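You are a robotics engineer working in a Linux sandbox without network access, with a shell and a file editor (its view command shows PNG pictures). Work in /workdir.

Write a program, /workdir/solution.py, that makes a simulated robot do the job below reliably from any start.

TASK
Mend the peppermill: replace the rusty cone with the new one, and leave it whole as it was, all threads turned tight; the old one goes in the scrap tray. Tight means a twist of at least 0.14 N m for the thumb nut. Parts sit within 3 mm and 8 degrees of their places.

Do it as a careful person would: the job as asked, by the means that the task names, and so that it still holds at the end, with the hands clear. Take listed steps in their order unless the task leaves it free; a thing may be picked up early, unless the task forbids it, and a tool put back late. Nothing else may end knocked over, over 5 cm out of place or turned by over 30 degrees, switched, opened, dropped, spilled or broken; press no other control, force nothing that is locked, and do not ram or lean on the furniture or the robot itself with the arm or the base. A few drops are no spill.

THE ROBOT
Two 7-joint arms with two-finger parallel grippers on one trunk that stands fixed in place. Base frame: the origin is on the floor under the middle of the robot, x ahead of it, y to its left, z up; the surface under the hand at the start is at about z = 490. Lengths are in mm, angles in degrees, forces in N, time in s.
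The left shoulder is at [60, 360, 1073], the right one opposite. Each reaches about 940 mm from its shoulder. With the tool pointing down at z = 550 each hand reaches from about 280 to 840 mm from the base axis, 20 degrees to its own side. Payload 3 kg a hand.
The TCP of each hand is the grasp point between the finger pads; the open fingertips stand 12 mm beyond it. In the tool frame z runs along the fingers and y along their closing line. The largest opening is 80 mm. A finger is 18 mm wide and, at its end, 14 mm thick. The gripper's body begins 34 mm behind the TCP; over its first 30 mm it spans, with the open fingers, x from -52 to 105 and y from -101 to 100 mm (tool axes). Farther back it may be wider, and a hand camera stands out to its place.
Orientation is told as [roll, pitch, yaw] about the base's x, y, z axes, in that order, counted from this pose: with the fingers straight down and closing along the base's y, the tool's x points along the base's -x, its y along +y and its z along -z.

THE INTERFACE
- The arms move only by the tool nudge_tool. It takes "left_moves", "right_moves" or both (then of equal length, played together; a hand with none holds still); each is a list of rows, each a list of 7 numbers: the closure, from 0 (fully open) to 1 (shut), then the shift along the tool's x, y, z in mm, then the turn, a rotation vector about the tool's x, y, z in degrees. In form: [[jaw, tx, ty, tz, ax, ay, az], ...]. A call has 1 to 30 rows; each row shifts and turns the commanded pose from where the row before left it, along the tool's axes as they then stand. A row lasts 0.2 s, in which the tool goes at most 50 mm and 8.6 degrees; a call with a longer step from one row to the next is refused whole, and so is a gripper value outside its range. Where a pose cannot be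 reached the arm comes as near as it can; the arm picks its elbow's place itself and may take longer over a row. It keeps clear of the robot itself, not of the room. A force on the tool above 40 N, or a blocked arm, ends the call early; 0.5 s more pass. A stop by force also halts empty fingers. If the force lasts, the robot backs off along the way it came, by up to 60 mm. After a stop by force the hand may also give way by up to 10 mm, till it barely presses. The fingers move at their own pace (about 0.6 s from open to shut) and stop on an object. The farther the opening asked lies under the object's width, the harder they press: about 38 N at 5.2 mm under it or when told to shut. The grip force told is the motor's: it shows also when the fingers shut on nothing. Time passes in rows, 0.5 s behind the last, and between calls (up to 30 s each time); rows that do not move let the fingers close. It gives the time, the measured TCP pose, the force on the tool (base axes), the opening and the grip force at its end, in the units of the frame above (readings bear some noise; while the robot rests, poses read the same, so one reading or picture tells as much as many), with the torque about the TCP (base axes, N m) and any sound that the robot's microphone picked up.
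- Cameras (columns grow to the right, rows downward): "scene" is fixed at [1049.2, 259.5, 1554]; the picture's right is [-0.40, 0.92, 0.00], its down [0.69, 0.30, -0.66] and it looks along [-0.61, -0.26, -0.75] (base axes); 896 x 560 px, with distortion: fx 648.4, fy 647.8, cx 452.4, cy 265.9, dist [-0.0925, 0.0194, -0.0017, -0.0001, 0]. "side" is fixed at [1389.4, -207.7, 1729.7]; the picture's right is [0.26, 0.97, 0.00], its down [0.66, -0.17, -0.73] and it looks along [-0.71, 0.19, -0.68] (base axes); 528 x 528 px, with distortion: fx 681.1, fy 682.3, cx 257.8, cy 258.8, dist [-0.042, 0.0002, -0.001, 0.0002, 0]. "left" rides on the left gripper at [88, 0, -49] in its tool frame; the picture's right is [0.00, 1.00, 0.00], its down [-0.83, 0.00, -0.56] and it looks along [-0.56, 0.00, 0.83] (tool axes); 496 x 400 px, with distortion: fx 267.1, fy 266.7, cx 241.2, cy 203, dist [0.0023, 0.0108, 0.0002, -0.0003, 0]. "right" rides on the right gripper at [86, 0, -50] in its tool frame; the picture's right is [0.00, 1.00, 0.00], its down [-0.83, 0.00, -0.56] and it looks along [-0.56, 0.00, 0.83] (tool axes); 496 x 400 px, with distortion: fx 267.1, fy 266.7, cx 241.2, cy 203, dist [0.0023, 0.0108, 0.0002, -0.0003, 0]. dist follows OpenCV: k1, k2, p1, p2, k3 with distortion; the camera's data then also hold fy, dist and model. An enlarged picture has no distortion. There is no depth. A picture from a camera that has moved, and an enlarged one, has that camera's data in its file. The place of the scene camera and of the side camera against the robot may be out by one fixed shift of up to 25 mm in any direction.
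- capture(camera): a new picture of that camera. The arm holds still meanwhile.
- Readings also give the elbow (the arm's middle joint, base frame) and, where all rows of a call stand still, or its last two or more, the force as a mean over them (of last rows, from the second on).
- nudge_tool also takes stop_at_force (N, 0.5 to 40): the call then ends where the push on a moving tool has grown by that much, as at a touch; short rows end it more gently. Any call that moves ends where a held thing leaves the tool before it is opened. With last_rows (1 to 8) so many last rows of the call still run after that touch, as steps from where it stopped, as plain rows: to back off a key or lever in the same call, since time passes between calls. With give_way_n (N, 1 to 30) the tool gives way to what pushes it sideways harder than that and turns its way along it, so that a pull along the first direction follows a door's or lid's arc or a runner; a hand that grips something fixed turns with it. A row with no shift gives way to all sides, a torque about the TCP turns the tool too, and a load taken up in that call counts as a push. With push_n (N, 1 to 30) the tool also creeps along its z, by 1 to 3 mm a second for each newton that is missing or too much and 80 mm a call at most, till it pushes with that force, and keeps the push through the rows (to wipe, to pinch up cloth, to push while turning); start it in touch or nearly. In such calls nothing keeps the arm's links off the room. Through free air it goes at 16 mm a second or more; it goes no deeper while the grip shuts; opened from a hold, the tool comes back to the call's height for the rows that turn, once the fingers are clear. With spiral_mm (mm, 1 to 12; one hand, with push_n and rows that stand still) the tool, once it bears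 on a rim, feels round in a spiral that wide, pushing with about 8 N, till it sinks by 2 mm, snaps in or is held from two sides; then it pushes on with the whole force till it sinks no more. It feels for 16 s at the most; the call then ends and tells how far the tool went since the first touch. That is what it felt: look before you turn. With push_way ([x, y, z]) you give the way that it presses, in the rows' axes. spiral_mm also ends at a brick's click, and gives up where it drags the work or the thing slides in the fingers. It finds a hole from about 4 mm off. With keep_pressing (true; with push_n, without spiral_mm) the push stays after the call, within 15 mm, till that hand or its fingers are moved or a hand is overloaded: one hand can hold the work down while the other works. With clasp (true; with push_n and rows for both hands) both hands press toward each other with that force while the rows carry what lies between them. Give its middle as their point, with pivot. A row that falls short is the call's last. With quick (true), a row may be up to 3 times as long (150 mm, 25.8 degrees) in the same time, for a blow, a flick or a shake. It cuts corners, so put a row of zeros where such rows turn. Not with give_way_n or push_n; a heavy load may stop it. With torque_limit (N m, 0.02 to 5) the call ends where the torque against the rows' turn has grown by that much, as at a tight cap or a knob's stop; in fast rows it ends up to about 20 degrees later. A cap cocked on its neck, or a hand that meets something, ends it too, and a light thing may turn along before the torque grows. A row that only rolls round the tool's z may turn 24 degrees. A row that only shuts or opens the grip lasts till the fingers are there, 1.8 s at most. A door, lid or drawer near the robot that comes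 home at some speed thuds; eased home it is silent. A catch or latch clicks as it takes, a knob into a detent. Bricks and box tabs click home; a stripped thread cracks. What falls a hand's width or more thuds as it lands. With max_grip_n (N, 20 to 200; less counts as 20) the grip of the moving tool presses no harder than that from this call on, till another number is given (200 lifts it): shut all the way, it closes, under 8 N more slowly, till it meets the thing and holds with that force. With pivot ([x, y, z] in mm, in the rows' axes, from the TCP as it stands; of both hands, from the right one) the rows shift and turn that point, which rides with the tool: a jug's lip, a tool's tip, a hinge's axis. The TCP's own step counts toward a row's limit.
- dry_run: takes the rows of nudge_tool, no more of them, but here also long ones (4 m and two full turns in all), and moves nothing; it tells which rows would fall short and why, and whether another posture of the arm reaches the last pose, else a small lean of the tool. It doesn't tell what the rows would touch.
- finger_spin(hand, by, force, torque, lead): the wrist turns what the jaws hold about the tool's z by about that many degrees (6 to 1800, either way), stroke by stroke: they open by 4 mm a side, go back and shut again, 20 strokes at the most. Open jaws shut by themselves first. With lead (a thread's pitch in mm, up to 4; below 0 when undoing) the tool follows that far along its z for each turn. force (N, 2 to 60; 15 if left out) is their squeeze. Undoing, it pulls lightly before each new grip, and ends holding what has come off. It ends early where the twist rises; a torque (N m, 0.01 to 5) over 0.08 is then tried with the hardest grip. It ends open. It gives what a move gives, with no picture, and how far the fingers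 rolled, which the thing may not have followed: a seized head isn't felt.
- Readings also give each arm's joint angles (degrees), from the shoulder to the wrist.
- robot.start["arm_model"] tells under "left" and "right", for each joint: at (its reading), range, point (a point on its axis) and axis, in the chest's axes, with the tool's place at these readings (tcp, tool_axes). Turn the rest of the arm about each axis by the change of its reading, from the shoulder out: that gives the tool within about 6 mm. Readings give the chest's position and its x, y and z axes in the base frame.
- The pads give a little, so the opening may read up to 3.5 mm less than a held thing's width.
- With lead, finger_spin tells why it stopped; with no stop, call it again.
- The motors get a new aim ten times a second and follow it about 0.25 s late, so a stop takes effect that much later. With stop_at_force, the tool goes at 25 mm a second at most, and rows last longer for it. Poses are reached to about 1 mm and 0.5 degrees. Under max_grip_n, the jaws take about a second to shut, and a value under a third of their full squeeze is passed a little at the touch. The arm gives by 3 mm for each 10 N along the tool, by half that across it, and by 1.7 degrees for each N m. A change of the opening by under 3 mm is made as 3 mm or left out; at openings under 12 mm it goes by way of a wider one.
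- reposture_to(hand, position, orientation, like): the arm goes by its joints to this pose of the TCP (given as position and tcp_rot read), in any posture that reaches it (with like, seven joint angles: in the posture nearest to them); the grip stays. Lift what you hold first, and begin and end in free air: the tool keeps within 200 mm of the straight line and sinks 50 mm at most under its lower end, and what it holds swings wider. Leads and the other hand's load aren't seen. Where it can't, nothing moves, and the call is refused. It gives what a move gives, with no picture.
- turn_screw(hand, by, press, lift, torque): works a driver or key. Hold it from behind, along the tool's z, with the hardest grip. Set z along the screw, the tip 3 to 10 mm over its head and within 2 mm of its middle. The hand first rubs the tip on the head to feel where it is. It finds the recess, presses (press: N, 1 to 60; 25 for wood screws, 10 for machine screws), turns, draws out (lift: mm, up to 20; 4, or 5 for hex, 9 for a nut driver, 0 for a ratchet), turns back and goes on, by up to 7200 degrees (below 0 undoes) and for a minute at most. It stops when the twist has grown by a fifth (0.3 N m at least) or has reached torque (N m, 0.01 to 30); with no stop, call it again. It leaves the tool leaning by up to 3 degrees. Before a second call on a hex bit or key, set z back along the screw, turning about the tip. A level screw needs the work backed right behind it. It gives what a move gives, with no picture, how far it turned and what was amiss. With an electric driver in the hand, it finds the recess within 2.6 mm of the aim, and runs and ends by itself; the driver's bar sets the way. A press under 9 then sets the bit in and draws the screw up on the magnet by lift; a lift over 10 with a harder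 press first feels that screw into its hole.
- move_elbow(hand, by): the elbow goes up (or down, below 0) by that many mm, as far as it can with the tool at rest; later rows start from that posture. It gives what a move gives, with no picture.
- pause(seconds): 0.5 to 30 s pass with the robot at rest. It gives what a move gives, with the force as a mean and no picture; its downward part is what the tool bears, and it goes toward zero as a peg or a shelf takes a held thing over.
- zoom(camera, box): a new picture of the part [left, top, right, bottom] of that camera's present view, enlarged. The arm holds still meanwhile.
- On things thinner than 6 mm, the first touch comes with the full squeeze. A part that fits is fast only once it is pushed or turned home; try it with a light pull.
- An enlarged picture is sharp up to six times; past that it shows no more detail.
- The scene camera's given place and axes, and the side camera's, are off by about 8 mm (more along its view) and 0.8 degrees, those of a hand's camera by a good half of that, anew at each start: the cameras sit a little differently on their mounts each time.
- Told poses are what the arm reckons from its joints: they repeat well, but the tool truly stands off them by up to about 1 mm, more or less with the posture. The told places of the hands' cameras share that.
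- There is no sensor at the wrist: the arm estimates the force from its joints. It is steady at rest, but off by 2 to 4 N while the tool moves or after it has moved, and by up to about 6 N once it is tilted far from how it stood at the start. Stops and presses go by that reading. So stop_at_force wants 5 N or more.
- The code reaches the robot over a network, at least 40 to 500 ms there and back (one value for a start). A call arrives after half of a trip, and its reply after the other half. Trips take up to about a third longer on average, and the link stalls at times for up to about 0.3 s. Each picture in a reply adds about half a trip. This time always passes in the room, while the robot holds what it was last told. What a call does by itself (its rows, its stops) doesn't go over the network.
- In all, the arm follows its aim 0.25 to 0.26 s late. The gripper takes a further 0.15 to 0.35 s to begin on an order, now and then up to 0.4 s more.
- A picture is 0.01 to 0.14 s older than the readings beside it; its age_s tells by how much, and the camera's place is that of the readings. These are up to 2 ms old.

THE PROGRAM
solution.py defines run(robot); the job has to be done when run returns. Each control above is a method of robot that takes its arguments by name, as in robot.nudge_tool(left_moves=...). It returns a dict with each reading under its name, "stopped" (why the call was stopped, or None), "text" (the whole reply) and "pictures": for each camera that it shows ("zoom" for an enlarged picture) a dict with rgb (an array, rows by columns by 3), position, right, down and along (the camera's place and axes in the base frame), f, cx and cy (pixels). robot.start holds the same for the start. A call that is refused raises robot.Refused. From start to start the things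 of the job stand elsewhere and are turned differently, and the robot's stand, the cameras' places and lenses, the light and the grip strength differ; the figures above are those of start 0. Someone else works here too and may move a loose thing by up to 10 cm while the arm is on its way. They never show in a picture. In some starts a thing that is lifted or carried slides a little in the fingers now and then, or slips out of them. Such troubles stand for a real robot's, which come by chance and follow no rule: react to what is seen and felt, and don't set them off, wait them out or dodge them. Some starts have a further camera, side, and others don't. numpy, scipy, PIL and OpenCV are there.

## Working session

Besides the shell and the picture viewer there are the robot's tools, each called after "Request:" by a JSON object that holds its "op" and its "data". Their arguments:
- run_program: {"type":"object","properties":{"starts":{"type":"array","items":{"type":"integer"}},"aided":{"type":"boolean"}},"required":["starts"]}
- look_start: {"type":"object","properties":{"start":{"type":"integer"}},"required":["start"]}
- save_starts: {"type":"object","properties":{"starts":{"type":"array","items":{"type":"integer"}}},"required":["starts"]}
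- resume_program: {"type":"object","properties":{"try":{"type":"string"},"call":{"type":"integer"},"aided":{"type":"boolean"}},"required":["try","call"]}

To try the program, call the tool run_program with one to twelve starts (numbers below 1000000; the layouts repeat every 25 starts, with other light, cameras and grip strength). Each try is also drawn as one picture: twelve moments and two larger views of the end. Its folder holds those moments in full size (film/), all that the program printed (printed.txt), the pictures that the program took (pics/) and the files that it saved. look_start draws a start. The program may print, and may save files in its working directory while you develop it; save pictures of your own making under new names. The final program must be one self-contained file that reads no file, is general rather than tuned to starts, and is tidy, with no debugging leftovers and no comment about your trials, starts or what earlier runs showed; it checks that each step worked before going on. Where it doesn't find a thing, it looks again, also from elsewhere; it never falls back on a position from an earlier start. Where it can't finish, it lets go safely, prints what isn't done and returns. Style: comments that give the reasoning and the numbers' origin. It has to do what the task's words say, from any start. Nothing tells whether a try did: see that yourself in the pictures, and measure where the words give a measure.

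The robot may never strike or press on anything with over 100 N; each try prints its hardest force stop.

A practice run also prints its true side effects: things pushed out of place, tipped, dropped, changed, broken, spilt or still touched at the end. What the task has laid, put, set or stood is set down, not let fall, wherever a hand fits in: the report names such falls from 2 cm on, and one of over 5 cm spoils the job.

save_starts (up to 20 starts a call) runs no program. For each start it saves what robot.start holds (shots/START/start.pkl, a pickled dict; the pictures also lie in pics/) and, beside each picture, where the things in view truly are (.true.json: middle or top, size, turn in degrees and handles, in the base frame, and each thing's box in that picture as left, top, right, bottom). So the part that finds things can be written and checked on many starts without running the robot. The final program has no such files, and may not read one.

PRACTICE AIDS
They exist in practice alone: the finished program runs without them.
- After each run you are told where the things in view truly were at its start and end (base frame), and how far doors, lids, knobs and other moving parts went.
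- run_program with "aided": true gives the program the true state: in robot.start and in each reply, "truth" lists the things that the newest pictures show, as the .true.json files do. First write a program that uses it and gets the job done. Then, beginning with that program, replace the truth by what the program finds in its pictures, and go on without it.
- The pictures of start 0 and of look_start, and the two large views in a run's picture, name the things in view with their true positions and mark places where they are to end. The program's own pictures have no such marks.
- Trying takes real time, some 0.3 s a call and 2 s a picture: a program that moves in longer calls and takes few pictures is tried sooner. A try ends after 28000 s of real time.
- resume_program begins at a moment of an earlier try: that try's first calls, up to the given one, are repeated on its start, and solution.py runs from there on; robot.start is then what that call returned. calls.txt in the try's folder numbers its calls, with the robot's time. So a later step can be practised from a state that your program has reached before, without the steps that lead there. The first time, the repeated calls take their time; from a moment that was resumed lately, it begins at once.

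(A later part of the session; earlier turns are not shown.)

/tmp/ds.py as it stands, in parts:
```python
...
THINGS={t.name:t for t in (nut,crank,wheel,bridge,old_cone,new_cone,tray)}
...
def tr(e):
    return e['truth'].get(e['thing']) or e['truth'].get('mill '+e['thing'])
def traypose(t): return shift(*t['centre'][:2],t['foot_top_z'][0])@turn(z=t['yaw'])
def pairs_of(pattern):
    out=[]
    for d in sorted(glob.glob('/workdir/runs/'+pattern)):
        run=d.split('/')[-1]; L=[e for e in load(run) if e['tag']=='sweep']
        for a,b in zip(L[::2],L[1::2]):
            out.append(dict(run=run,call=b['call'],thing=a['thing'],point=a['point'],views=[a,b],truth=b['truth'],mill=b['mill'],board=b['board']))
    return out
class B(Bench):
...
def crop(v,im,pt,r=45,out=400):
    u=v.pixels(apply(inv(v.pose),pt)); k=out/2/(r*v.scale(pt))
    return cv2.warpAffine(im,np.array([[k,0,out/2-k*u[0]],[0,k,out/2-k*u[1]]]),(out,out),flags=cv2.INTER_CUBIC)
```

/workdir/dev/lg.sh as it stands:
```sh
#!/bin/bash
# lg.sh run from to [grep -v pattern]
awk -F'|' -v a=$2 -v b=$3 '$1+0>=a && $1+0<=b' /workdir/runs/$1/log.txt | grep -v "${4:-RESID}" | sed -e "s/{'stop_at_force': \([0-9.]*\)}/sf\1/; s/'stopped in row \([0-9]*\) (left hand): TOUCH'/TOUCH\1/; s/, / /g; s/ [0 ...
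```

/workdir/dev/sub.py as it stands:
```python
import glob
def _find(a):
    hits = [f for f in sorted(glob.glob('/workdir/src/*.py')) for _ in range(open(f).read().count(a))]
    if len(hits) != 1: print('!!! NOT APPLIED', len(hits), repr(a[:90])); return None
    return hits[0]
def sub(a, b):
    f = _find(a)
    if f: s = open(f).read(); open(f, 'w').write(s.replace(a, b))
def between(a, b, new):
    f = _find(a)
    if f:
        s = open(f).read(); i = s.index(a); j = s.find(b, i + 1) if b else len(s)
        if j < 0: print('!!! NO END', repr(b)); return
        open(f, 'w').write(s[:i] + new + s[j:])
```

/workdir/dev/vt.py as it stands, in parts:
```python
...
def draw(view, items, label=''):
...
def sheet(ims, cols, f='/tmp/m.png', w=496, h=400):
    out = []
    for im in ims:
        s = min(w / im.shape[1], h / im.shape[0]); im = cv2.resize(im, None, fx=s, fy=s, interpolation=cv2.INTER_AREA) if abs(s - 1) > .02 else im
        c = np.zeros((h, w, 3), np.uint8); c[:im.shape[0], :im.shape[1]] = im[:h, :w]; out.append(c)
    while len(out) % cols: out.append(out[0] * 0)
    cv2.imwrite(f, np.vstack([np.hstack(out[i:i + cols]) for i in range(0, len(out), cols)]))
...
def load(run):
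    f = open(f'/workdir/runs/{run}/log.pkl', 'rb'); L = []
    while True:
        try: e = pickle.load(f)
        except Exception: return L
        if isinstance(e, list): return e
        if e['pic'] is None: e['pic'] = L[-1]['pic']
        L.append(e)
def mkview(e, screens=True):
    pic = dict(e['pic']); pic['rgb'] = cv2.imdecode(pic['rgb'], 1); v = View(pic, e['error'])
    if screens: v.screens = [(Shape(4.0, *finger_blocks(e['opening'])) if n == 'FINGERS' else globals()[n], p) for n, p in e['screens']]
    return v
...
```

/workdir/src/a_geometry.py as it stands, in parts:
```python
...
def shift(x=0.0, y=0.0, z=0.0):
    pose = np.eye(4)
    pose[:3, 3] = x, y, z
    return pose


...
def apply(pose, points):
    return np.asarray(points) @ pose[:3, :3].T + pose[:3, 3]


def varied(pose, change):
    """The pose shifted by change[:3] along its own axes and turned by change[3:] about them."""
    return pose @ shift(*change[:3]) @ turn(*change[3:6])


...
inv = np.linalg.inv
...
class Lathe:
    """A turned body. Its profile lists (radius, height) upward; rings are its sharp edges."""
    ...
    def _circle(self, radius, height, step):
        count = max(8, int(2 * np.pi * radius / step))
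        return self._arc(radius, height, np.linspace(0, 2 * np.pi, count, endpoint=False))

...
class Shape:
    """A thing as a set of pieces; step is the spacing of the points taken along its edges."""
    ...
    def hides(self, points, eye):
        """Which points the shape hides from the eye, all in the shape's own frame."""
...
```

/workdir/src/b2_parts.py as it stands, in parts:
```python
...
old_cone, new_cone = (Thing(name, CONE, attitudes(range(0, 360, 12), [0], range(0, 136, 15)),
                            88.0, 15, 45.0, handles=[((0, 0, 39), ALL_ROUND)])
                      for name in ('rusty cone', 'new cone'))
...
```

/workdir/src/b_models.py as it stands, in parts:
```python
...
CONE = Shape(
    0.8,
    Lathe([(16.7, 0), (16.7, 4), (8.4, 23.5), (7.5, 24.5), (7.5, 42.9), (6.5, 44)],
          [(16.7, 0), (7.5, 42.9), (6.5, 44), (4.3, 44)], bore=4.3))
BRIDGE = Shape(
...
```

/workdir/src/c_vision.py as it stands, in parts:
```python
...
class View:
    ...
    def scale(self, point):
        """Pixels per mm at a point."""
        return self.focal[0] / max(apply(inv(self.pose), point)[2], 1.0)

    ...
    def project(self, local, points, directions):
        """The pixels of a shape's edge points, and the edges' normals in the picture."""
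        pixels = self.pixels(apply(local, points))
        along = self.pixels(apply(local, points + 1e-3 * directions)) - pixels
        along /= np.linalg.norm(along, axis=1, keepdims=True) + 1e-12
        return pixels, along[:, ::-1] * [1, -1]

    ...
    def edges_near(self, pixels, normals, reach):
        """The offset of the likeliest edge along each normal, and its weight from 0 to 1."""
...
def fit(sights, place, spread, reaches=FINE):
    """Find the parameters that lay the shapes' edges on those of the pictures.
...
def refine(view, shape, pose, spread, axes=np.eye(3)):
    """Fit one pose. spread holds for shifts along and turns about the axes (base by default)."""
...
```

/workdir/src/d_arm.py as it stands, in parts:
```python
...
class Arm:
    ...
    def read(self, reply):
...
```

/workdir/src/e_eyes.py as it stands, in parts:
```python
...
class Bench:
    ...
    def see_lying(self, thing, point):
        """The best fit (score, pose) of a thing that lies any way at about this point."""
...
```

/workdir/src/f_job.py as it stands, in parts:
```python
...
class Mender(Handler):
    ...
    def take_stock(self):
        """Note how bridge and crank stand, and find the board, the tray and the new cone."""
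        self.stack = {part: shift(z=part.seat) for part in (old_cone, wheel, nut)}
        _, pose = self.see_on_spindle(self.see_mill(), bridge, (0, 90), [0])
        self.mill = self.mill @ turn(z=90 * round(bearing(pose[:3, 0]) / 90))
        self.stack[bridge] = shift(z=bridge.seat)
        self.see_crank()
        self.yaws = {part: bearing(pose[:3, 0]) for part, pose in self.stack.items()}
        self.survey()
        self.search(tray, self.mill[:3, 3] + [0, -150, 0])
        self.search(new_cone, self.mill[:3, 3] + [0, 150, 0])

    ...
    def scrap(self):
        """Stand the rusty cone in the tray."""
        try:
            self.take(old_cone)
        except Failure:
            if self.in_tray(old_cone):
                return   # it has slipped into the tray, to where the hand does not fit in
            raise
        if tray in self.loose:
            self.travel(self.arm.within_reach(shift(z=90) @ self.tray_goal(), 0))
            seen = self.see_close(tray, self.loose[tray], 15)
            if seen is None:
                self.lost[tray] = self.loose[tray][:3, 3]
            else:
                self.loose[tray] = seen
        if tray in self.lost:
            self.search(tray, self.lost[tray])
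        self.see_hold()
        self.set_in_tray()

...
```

View /tmp/m.png

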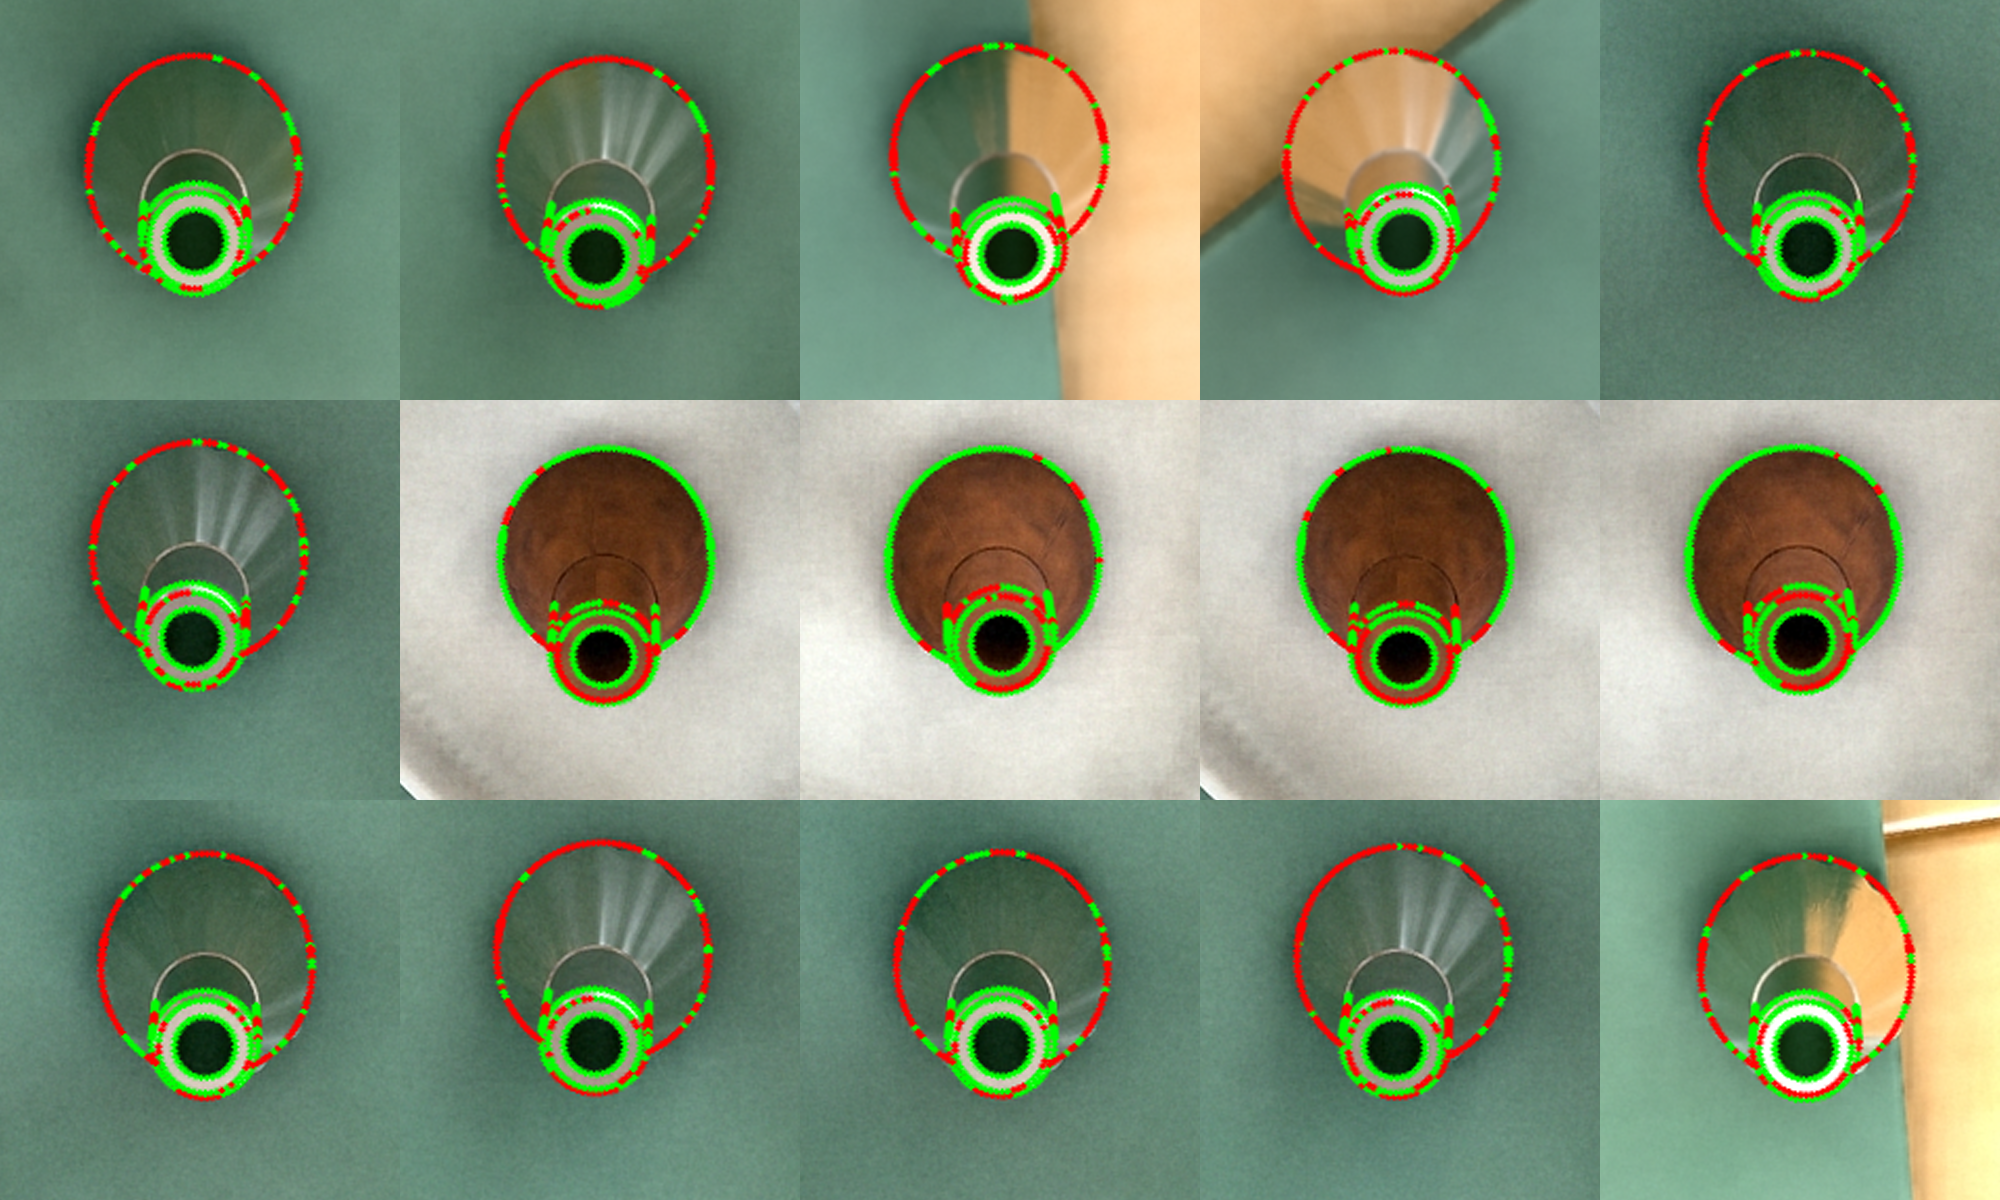

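```bash
cd /workdir; cat > /tmp/t14.py <<'E'
exec(open('/tmp/ds.py').read())
D=[]
for e in pairs_of('024_*')+pairs_of('022_*'):
    t=tr(e); th=THINGS[e['thing']]
    if th.shape is not CONE or np.linalg.norm(e['point'][:2]-t['centre'][:2])>35 or t['tilt']>5: continue
    b=B(e); T=shift(*t['centre'][:2],t['foot_top_z'][0])
    x,s=fit([(v,CONE) for v in b.V],lambda x:[inv(b.V[0].pose)@shift(*x[3:])@T@shift(*x[:3]),inv(b.V[1].pose)@shift(*-x[3:])@T@shift(*x[:3])],[2,2,.5,.3,.3,.3])
    for v,sg in zip(b.V,(1,-1)): D.append((th.name,v,shift(*(sg*x[3:]))@T@shift(*x[:3])))
prof=[(16.7, 0), (16.7, 4), (8.4, 23.5), (7.5, 24.5), (7.5, 42.9), (6.5, 44)]
def sc(r,z,name):
    out=[]
    for n,v,p in D:
        if n!=name: continue
        P,dr=CONE.pieces[0]._circle(r,z,.8); eye=apply(inv(p),v.pose[:3,3]); ok=~CONE.hides(P*[1.06,1.06,1],eye)
        px,nn=v.project(inv(v.pose)@p,P[ok],dr[ok]); s=v.scale(p[:3,3]); o,w=v.edges_near(px,nn,max(.4*s,1.6)); out.append(np.mean(w*(abs(o)<max(.2*s,.7))))
    return np.mean(out)
for name in ('new cone','rusty cone'):
    print(name, np.arange(7.2,9,.2))
    for z in np.arange(22,26.1,.5): print(z,np.array([sc(r,z,name) for r in np.arange(7.2,9,.2)]))
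    print(np.arange(15.4,18,.3))
    for z in (0,1,2,3,4,5): print(z,np.array([sc(r,z,name) for r in np.arange(15.4,18,.3)]))
E
python3 /tmp/t14.py; grep -h "SEE see_close CONE" runs/01[678]_*/log.txt runs/02[24]_*/log.txt | awk '{print $5}' | sort | tr '\n' ' '; echo;  grep -h "SEE tight CONE" runs/01[678]_*/log.txt runs/02[24]_*/log.txt | awk '{print $5}' | sort | tr '\n' ' '
```

```text
new cone [7.2 7.4 7.6 7.8 8.  8.2 8.4 8.6 8.8]
0.09 0.09 0.47 0.47 0.57 0.57 0.57 0.59 0.59 0.59 0.60 0.60 0.60 0.61 0.61 0.61 0.62 0.62 0.62 0.63 0.63 0.63 0.63 0.63 0.64 0.64 0.64 0.64 0.64 0.64 0.64 0.64 0.65 0.65 0.65 0.65 0.65 0.66 0.66 0.66 0.66 0.66 0.66 0.67 0.67 0.67 0.68 0.68 0.68 0.68 0.68 0.69 0.69 0.69 0.70 0.70 0.70 0.71 0.71 0.72 0.72 0.73 0.73 0.73 0.73 0.73 0.73 0.73 0.73 0.74 0.74 0.75 0.75 0.75 0.76 0.76 0.76 0.76 0.77 0.77 0.77 0.78 0.78 0.78 0.78 0.79 0.79 0.79 0.79 0.79 0.80 0.80 0.80 0.81 0.82 0.87 0.87 0.89 
0.28 0.29 0.33 0.34 0.37 0.51 0.55 0.55 0.56 0.56 0.56 0.57 0.57 0.57 0.58 0.58 0.58 0.59 0.60 0.60 0.60 0.61 0.61 0.62 0.63 0.63 0.63 0.63 0.64 0.64 0.64 0.64 0.65 0.66 0.66 0.66 0.67 0.68 0.69 0.74 0.74 0.75 0.75 0.75 0.75 0.75 0.75 0.75 0.76 0.76 0.76 0.76 0.76 0.76 0.76 0.77 0.77 0.77 0.77 0.78 0.78 0.79 0.79 0.79 0.79 0.80 0.80 0.80 0.81 0.81 0.82 0.82 0.82 0.83 0.90 Traceback (most recent call last):
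  File "/tmp/t14.py", line 19, in <module>
    for z in np.arange(22,26.1,.5): print(z,np.array([sc(r,z,name) for r in np.arange(7.2,9,.2)]))
                                                      ~~^^^^^^^^^^
  File "/tmp/t14.py", line 15, in sc
    px,nn=v.project(inv(v.pose)@p,P[ok],dr[ok]); s=v.scale(p[:3,3]); o,w=v.edges_near(px,nn,max(.4*s,1.6)); out.append(np.mean(w*(abs(o)<max(.2*s,.7))))
                                                                         ~~~~~~~~~~~~^^^^^^^^^^^^^^^^^^^^^
  File "<string>", line 422, in edges_near
  File "<string>", line 422, in <genexpr>
cv2.error: OpenCV(4.12.0) /io/opencv/modules/imgproc/src/imgwarp.cpp:1703: error: (-215:Assertion failed) !_map1.empty() in function 'remap'
```

```bash
cd /workdir; sed -i 's/P\*\[1.06,1.06,1\]/P*[(np.interp(z,CONE.pieces[0].heights,CONE.pieces[0].radii)+.2)\/r]*np.array([1,1,0])+[0,0,z]/' /tmp/t14.py; python3 /tmp/t14.py
```

```text
new cone [7.2 7.4 7.6 7.8 8.  8.2 8.4 8.6 8.8]
22.0 [0.43 0.27 0.28 0.35 0.31 0.24 0.17 0.07 0.03]
22.5 [0.58 0.34 0.2  0.33 0.42 0.29 0.16 0.06 0.02]
23.0 [0.67 0.48 0.14 0.26 0.47 0.4  0.17 0.05 0.02]
23.5 [0.67 0.68 0.19 0.09 0.46 0.57 0.21 0.04 0.01]
24.0 [0.58 0.75 0.37 0.09 0.41 0.6  0.34 0.03 0.01]
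24.5 [0.37 0.79 0.61 0.12 0.26 0.63 0.51 0.08 0.01]
25.0 [0.27 0.64 0.63 0.28 0.23 0.52 0.56 0.2  0.02]
25.5 [0.22 0.46 0.59 0.43 0.27 0.44 0.52 0.31 0.09]
26.0 [0.19 0.37 0.46 0.45 0.4  0.41 0.45 0.34 0.18]
[15.4 15.7 16.  16.3 16.6 16.9 17.2 17.5 17.8]
0 [0.05 0.12 0.17 0.12 0.11 0.19 0.23 0.18 0.19]
1 [0.04 0.07 0.16 0.15 0.11 0.14 0.21 0.19 0.18]
2 [0.03 0.04 0.13 0.18 0.13 0.13 0.16 0.19 0.18]
3 [0.04 0.03 0.08 0.17 0.16 0.13 0.13 0.17 0.19]
4 [0.04 0.03 0.08 0.16 0.16 0.14 0.12 0.16 0.19]
5 [0.03 0.04 0.11 0.14 0.13 0.15 0.14 0.15 0.15]
rusty cone [7.2 7.4 7.6 7.8 8.  8.2 8.4 8.6 8.8]
22.0 [0.25 0.23 0.32 0.4  0.31 0.21 0.13 0.05 0.02]
22.5 [0.41 0.2  0.21 0.39 0.44 0.25 0.12 0.05 0.03]
23.0 [0.45 0.36 0.1  0.29 0.53 0.42 0.13 0.03 0.04]
23.5 [0.44 0.5  0.16 0.06 0.52 0.58 0.18 0.02 0.03]
24.0 [0.26 0.52 0.37 0.03 0.35 0.61 0.46 0.01 0.02]
24.5 [0.16 0.5  0.48 0.13 0.12 0.62 0.59 0.07 0.01]
25.0 [0.13 0.31 0.48 0.28 0.13 0.4  0.58 0.32 0.03]
25.5 [0.1  0.25 0.41 0.33 0.24 0.25 0.5  0.41 0.15]
26.0 [0.11 0.22 0.31 0.31 0.31 0.26 0.34 0.42 0.29]
[15.4 15.7 16.  16.3 16.6 16.9 17.2 17.5 17.8]
0 [0.09 0.03 0.01 0.35 0.87 0.37 0.02 0.03 0.14]
1 [0.08 0.06 0.02 0.11 0.67 0.57 0.15 0.04 0.07]
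2 [0.06 0.08 0.05 0.08 0.41 0.56 0.41 0.08 0.04]
3 [0.06 0.08 0.06 0.08 0.3  0.47 0.49 0.21 0.03]
4 [0.06 0.05 0.05 0.09 0.4  0.49 0.32 0.2  0.1 ]
5 [0.05 0.04 0.03 0.2  0.52 0.36 0.14 0.19 0.18]
```

```bash
cd /workdir; cat > /tmp/t15.py <<'E'
exec(open('/tmp/ds.py').read())
import sys
P=[e for e in pairs_of('024_*')+pairs_of('022_*') if THINGS[e['thing']].shape is CONE]
true=[e for e in P if np.linalg.norm(e['point'][:2]-tr(e)['centre'][:2])<35 and abs(e['point'][2]-tr(e)['centre'][2])<30]
false=[e for e in P if np.linalg.norm(e['point'][:2]-tr(e)['centre'][:2])>80 and e['point'][2]<850][::7]
print(len(true),len(false))
class Thin(Lathe):
    def _circle(s,r,h,step): return Lathe._circle(s,r,h,step*(s.k if h==0 else 1))
def mk(k):
    l=Thin([(16.7, 0), (16.7, 4), (8.3, 24.2), (7.5, 24.5), (7.5, 42.9), (6.5, 44)],[(16.7, 0),(8.3,24.2),(7.5,24.5),(7.5, 42.9), (6.5, 44), (4.3, 44)], bore=4.3); l.k=1
    S=Shape(0.8,l); l.k=k; return S
for k in eval(sys.argv[1]):
    old_cone.shape=new_cone.shape=mk(k); a=[];b=[]
    for e in true:
        th=THINGS[e['thing']]; s,p=B(e).see_lying(th,e['point']); a.append('%s%.2f/%.0f'%(th.name[0],s,np.linalg.norm(apply(p,th.shape.middle)-tr(e)['centre'])))
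    for e in false:
        s,p=B(e).see_lying(THINGS[e['thing']],e['point']); b.append('%.2f'%s)
    print(k,*a,'|',*b,flush=True)
E
(timeout 575 python3 /tmp/t15.py '[1]' > /tmp/o1 &  timeout 575 python3 /tmp/t15.py '[2.5]' > /tmp/o2; wait); cat /tmp/o1 /tmp/o2
```

```text
17 10
1 n0.61/1 n0.48/1 n0.59/2 r0.70/1 r0.68/1 n0.58/1 n0.61/1 n0.54/1 r0.61/1 n0.54/1 n0.59/1 n0.53/1 n0.58/1 n0.54/1 r0.70/2 n0.49/1 n0.63/1 | 0.19 0.28 0.13 0.26 0.19 -0.24 0.11 0.10 -0.38 0.00
17 10
2.5 n0.66/1 n0.53/1 n0.63/2 r0.67/1 r0.65/1 n0.62/1 n0.64/1 n0.59/2 r0.59/1 n0.59/1 n0.63/1 n0.57/1 n0.62/1 n0.51/1 r0.67/2 n0.46/1 n0.67/1 | 0.23 0.27 0.13 -0.04 0.13 -0.09 0.17 0.03 0.02 -0.11
```

```bash
cd /workdir; cat > /tmp/t16.py <<'E'
import sys; sys.argv=['','[]']
exec(open('/tmp/t15.py').read())
S=old_cone.shape=new_cone.shape=mk(1); ims=[]
for i in (1,8,13,15):
    e=true[i]; b=B(e); s,p=b.see_lying(THINGS[e['thing']],e['point']); print(e['run'],s,ypr(p))
    for v in b.V:
        s,q=refine(v,S,p,[1,1,1,1,1,1]); ims.append(crop(v,draw(v,[(S,q)]),apply(p,S.middle),32,480)); 
        if i>10: ims.append(crop(v,draw(v,[]),apply(p,S.middle),32,480))
sheet(ims,4,w=480,h=480)
E
python3 /tmp/t16.py
```

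```text
17 10
024_start16 0.48109205757917284 [700.57 287.91 784.36 107.99   0.  ]
024_start23 0.6086029413066636 [790.32  64.57 895.8  -21.6   57.2 ]
022_start10 0.5371681650366834 [738.73 343.84 786.8  177.26 103.6 ]
022_start4 0.4905240849162543 [828.31 367.32 787.6  178.44 103.56]
```

View /tmp/m.png

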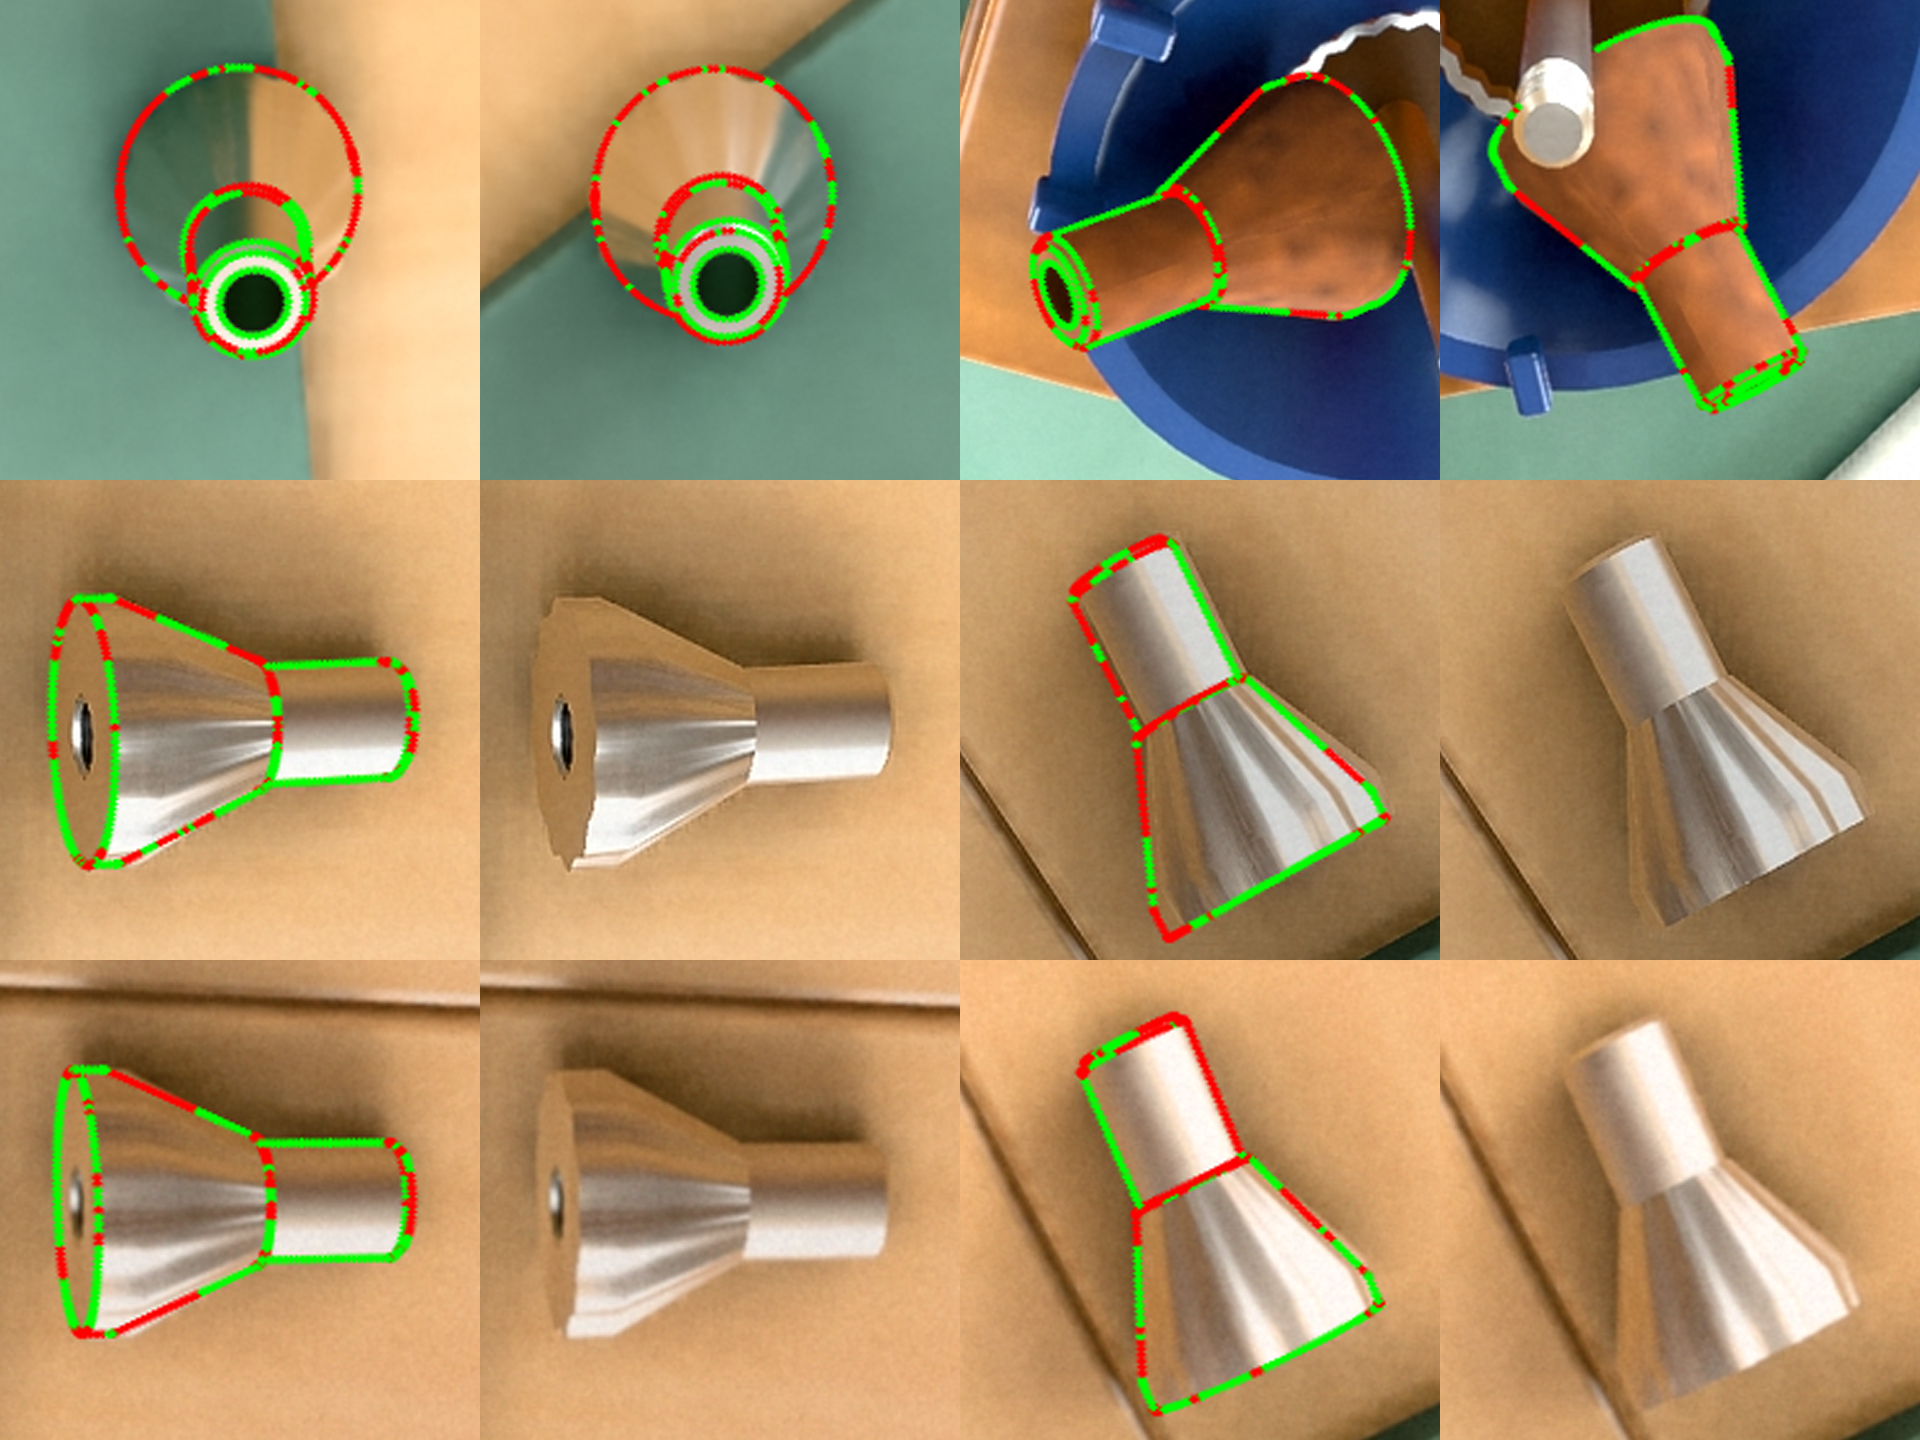

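```bash
cd /workdir; cat > /tmp/t17.py <<'E'
import sys; sys.argv=['','[]']
exec(open('/tmp/t15.py').read())
import os
old_cone.shape=new_cone.shape=mk(1)
if not os.path.exists('/tmp/cone_poses.pkl'): pickle.dump([B(e).see_lying(THINGS[e['thing']],e['point'])[1] for e in true],open('/tmp/cone_poses.pkl','wb'))
poses=pickle.load(open('/tmp/cone_poses.pkl','rb')); BB=[B(e) for e in true]
def model(sh,rings,k=1):
    l=Thin([(16.7, 0), (16.7, 4), *sh, (7.5, 42.9), (6.5, 44)],[(16.7, 0),*rings,(7.5, 42.9), (6.5, 44), (4.3, 44)], bore=4.3); l.k=1
    S=Shape(0.8,l); l.k=k; return S
for name,S in [('orig',CONE)]+[((z,r,two,k),model([(r,z),(7.5,z+.2)],[(r,z)]+[(7.5,z+.2)]*two,k)) for z in (23.2,23.6,24.0) for r in (8.15,8.3) for two in (0,1) for k in (1,)]:
    out=[]
    for b,p in zip(BB,poses):
        x,s=fit([(v,S) for v in b.V],lambda x:[inv(b.V[0].pose)@shift(*x[6:])@varied(p,x),inv(b.V[1].pose)@shift(*-x[6:])@varied(p,x)],[4,4,4,10,10,10,.3,.3,.3]); out.append(s)
    out=np.array(out); nw=np.array([e['thing']=='new cone' for e in true]); up=np.array([tr(e)['tilt']<5 for e in true])
    print(name,'new up %.2f min %.2f'%(out[nw&up].mean(),out[nw&up].min()),'lying',out[~up],'rusty up',out[~nw&up])
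E
python3 /tmp/t17.py
```

```text
17 10
orig new up 0.55 min 0.50 lying [0.69 0.58 0.55] rusty up [0.72 0.7  0.72]
(23.2, 8.15, 0, 1) new up 0.55 min 0.49 lying [0.56 0.53 0.45] rusty up [0.72 0.69 0.71]
(23.2, 8.15, 1, 1) new up 0.56 min 0.49 lying [0.54 0.5  0.43] rusty up [0.7  0.68 0.71]
(23.2, 8.3, 0, 1) new up 0.53 min 0.48 lying [0.59 0.53 0.47] rusty up [0.71 0.68 0.71]
(23.2, 8.3, 1, 1) new up 0.54 min 0.48 lying [0.56 0.5  0.43] rusty up [0.7  0.67 0.71]
(23.6, 8.15, 0, 1) new up 0.56 min 0.51 lying [0.61 0.54 0.5 ] rusty up [0.72 0.69 0.71]
(23.6, 8.15, 1, 1) new up 0.57 min 0.49 lying [0.59 0.55 0.5 ] rusty up [0.7  0.68 0.71]
(23.6, 8.3, 0, 1) new up 0.54 min 0.48 lying [0.63 0.56 0.5 ] rusty up [0.71 0.69 0.71]
(23.6, 8.3, 1, 1) new up 0.56 min 0.47 lying [0.6  0.56 0.49] rusty up [0.7  0.68 0.7 ]
(24.0, 8.15, 0, 1) new up 0.56 min 0.51 lying [0.64 0.57 0.52] rusty up [0.71 0.69 0.71]
(24.0, 8.15, 1, 1) new up 0.58 min 0.50 lying [0.61 0.57 0.51] rusty up [0.7  0.68 0.7 ]
(24.0, 8.3, 0, 1) new up 0.55 min 0.49 lying [0.65 0.57 0.51] rusty up [0.71 0.69 0.71]
(24.0, 8.3, 1, 1) new up 0.57 min 0.49 lying [0.62 0.57 0.5 ] rusty up [0.7  0.67 0.7 ]
```

```bash
cd /workdir; dev/lg.sh 024_start2 360 382 "RESID\|SEE" 200; grep -h "^1|" runs/02[24]_*/log.txt | cut -c1-80
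```

```text
360|1125  N21  [249.2 336.9 1037.0] [-0.1 0.0 -60.5] F [0.3 1.1 -1.4] Tz 0.09 o 40.0 0.0 ["left hand out of reach approached as far as the arm can: row 8 (row 8: the arm would meet the robot's body; s
361|1125 LYING rusty cone at [249. 337. 792.] score 0.17 [202.68 350.94 784.37 y90.2 t83.0] gap -2.1 truth [699.0 -98.0 810.0] tilt 0 off [-474.5  448.9  -22.9]
362|1137  N22  [409.7 -238.4 1083.4] [-0.1 0.2 -60.7] F [-0.4 -1.5 0.1] Tz 0.18 o 40.0 0.0 ['left hand out of reach approached as far as the arm can: row 19 (row 19: the arm would meet the other arm; 
364|1140  N11  [369.6 -288.9 1083.1] [0.1 0.0 -65.0] F [0.2 0.9 -0.8] Tz 0.01 o 40.0 0.0 ['left hand out of reach approached as far as the arm can: row 3 (row 3: the arm would meet the other arm; shor
366|1142  N23  [369.1 -289.9 1083.5] [0.1 0.0 -66.9] F [-0.6 1.3 0.4] Tz 0.11 o 40.0 0.1 ['left hand out of reach approached as far as the arm can: row 2 (row 2: the arm would meet the other arm; shor
367|1142 LYING rusty cone at [ 325. -439.  792.] score 0.33 [324.08 -450.13 786.46 y-87.9 t91.3] gap -0.2 truth [699.0 -98.0 810.0] tilt 0 off [-396.9 -352.9  -24.1]
368|1150  N11  [369.1 -290.0 1083.5] [0.1 0.0 -66.9] F [-0.5 1.3 0.4] Tz 0.11 o 40.0 0.1 ['left hand out of reach approached as far as the arm can: row 1 (row 1: the arm would meet the other arm; shor
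370|1152  N24  [369.1 -290.0 1083.5] [0.1 0.0 -66.9] F [-0.5 1.4 0.5] Tz 0.1 o 40.0 0.0 ['left hand out of reach approached as far as the arm can: row 1 (row 1: the arm would meet the other arm; short
371|1152 LYING rusty cone at [ 228. -403.  792.] score 0.19 [202.21 -430.35 789.80 y58.7 t90.1] gap 3.2 truth [699.0 -98.0 810.0] tilt 0 off [-478.  -343.8  -20.2]
372|1162  N13  [513.0 -265.6 1037.1] [0.1 0.1 -24.2] F [-0.3 0.8 -0.2] Tz 0.15 o 40.0 0.1 
374|1168  N21  [513.1 -265.3 1036.8] [-0.1 -0.1 -144.0] F [1.6 2.2 -0.3] Tz -0.04 o 40.0 0.0 
375|1168 LYING rusty cone at [ 651. -455.  792.] score -0.08 [679.57 -440.70 778.96 y47.4 t103.0] gap -7.9 truth [699.0 -98.0 810.0] tilt 0 off [  -3.7 -357.2  -36. ]
376|1178  N10  [442.8 -309.6 1036.6] [0.1 -0.1 -98.8] F [1.0 0.5 -0.5] Tz 0.02 o 40.0 0.0 ['left hand out of reach approached as far as the arm can: row 7 (row 7: the arm would meet the other arm; sho
378|1181  N22  [438.3 -315.7 1037.7] [-0.9 -4.5 -48.8] F [-0.8 1.0 0.3] Tz 0.02 o 40.0 0.1 ['left hand out of reach approached as far as the arm can: row 12 (row 12: the arm would meet the other arm; 
378|1181 SETBACK the arm was stopped: stopped in row 12 (right hand): the force on the tool passed its limit at 40 N (the readings are from after the stop) (hand on the other arm); the commanded pose 
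378|1181 DO find_lost rusty cone
379|1182  N1  [438.2 -315.1 1038.5] [-0.8 -4.0 -48.4] F [0.1 1.9 0.8] Tz 0.1 o 40.0 0.1 
379|1182 DO search rusty cone
380|1184  N15  [442.4 -311.2 1074.4] [1.7 -4.9 -50.1] F [1.4 1.2 -0.1] Tz 0.11 o 40.0 0.0 ['stopped in row 6 (right hand): the force on the tool passed its limit at 40 N (the readings are from after t
380|1184 SETBACK the arm was stopped: stopped in row 6 (right hand): the force on the tool passed its limit at 40 N (the readings are from after the stop) (hand on the other arm); the commanded pose i
380|1184 DO find_lost rusty cone
381|1185  N1  [440.7 -312.1 1073.6] [1.5 -4.6 -50.0] F [-0.5 -1.2 -0.6] Tz 0.15 o 40.0 0.1 
381|1185 DO search rusty cone
382|1189  N14  [674.5 -81.5 1082.9] [-0.1 0.3 -35.4] F [-0.5 0.7 1.3] Tz 0.15 o 40.0 0.1 
1|2  R9  [405.2, -436.6, 1162.3] [-0.1, 0.0, 0.0] F [0.9, 1.0, -0.6] Tz 0.03 o 8
1|2 STEP _ca
1|2  R9  [457.8, -393.3, 1118.0] [0.0, 0.0, -0.1] F [0.7, -0.2, 0.6] Tz 0.07 o 8
1|2 STEP _ca
1|2  R9  [541.9, -387.6, 1140.6] [0.0, 0.0, 0.0] F [0.2, -1.7, 1.5] Tz -0.02 o 8
1|2 RESID [0.3 0.5 0.4] 0.0
1|2 STEP _ca
1|2  R9  [417.0, -484.3, 1192.4] [0.0, 0.0, -0.1] F [0.4, 3.1, 1.2] Tz 0.05 o 80
1|2 STEP _ca
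1|2  R9  [373.1, -522.4, 1122.9] [0.0, 0.0, -0.1] F [-0.1, 0.5, -0.5] Tz -0.03 o
1|2 STEP _ca
1|3  R9  [516.9, -453.2, 1111.2] [0.0, 0.0, 0.0] F [0.4, 1.2, 2.2] Tz 0.05 o 79.
1|3 RESID [0.4 0.6 0.5] 0.0
1|3 STEP _ca
1|2  R9  [378.0, -461.7, 1104.3] [0.0, 0.1, 0.0] F [-0.6, -0.1, 0.0] Tz 0.14 o 8
1|2 RESID [ 0.9 -0.1  0.2] 0.0
1|2 STEP _ca
1|2  R9  [538.0, -439.2, 1159.0] [0.0, 0.0, -0.2] F [-0.4, 0.2, -0.1] Tz -0.05 o
1|2 STEP _ca
1|2  R9  [562.5, -395.1, 1173.4] [0.0, 0.0, -0.1] F [0.0, 1.5, -0.1] Tz -0.1 o 8
1|2 STEP _ca
1|2  R9  [517.2, -545.2, 1158.0] [0.0, 0.0, -0.1] F [0.9, 1.2, -0.9] Tz 0.17 o 7
1|2 STEP _ca
```

```bash
cd /workdir; cat > /tmp/ed.py <<'E'
exec(open('/workdir/dev/sub.py').read())
sub('''    Lathe([(16.7, 0), (16.7, 4), (8.4, 23.5), (7.5, 24.5), (7.5, 42.9), (6.5, 44)],
          [(16.7, 0), (7.5, 42.9), (6.5, 44), (4.3, 44)], bore=4.3))''','''    Lathe([(16.7, 0), (16.7, 4), (8.2, 24.1), (7.5, 24.5), (7.5, 42.9), (6.5, 44)],
          [(16.7, 0), (8.2, 24.1), (7.5, 42.9), (6.5, 44), (4.3, 44)], bore=4.3))''')
E
cat > /tmp/t18.py <<'E'
exec(open('/tmp/ds.py').read())
NEW=Shape(0.8,Lathe([(16.7, 0), (16.7, 4), (8.2, 24.1), (7.5, 24.5), (7.5, 42.9), (6.5, 44)],[(16.7, 0), (8.2, 24.1), (7.5, 42.9), (6.5, 44), (4.3, 44)], bore=4.3))
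R={}
for d in sorted(glob.glob('/workdir/runs/017_*')+glob.glob('/workdir/runs/02[24]_*')):
    for e in load(d.split('/')[-1]):
        if e['shape']=='CONE' and e['tag'] in ('tight','see_close'):
            v=mkview(e); ax=e['tool'][:3,[2,0,1]]
            sp=[.5,.5,.5,2,.5,1] if e['tag']=='tight' else [5,5,.5,.3,.3,5]; ax=ax if e['tag']=='tight' else np.eye(3)
            a,p=refine(v,CONE,e['pose'],sp,ax); b,q=refine(v,NEW,e['pose'],sp,ax)
            R.setdefault(e['tag'],[]).append((a,b,np.linalg.norm(p[:2,3]-q[:2,3]),abs(p[2,3]-q[2,3])))
for k,r in R.items():
    r=np.array(r); print(k,len(r),'mean',r.mean(0),'min',r.min(0),'max',r.max(0),'10%',np.percentile(r,10,axis=0))
E
python3 /tmp/t18.py
```

```text
see_close 55 mean [0.7  0.69 0.13 0.09] min [0.09 0.09 0.01 0.  ] max [0.9  0.9  0.33 0.23] 10% [0.62 0.62 0.01 0.03]
tight 51 mean [0.68 0.69 0.08 0.04] min [0.35 0.38 0.   0.  ] max [0.89 0.9  0.33 0.26] 10% [0.55 0.55 0.   0.01]
```

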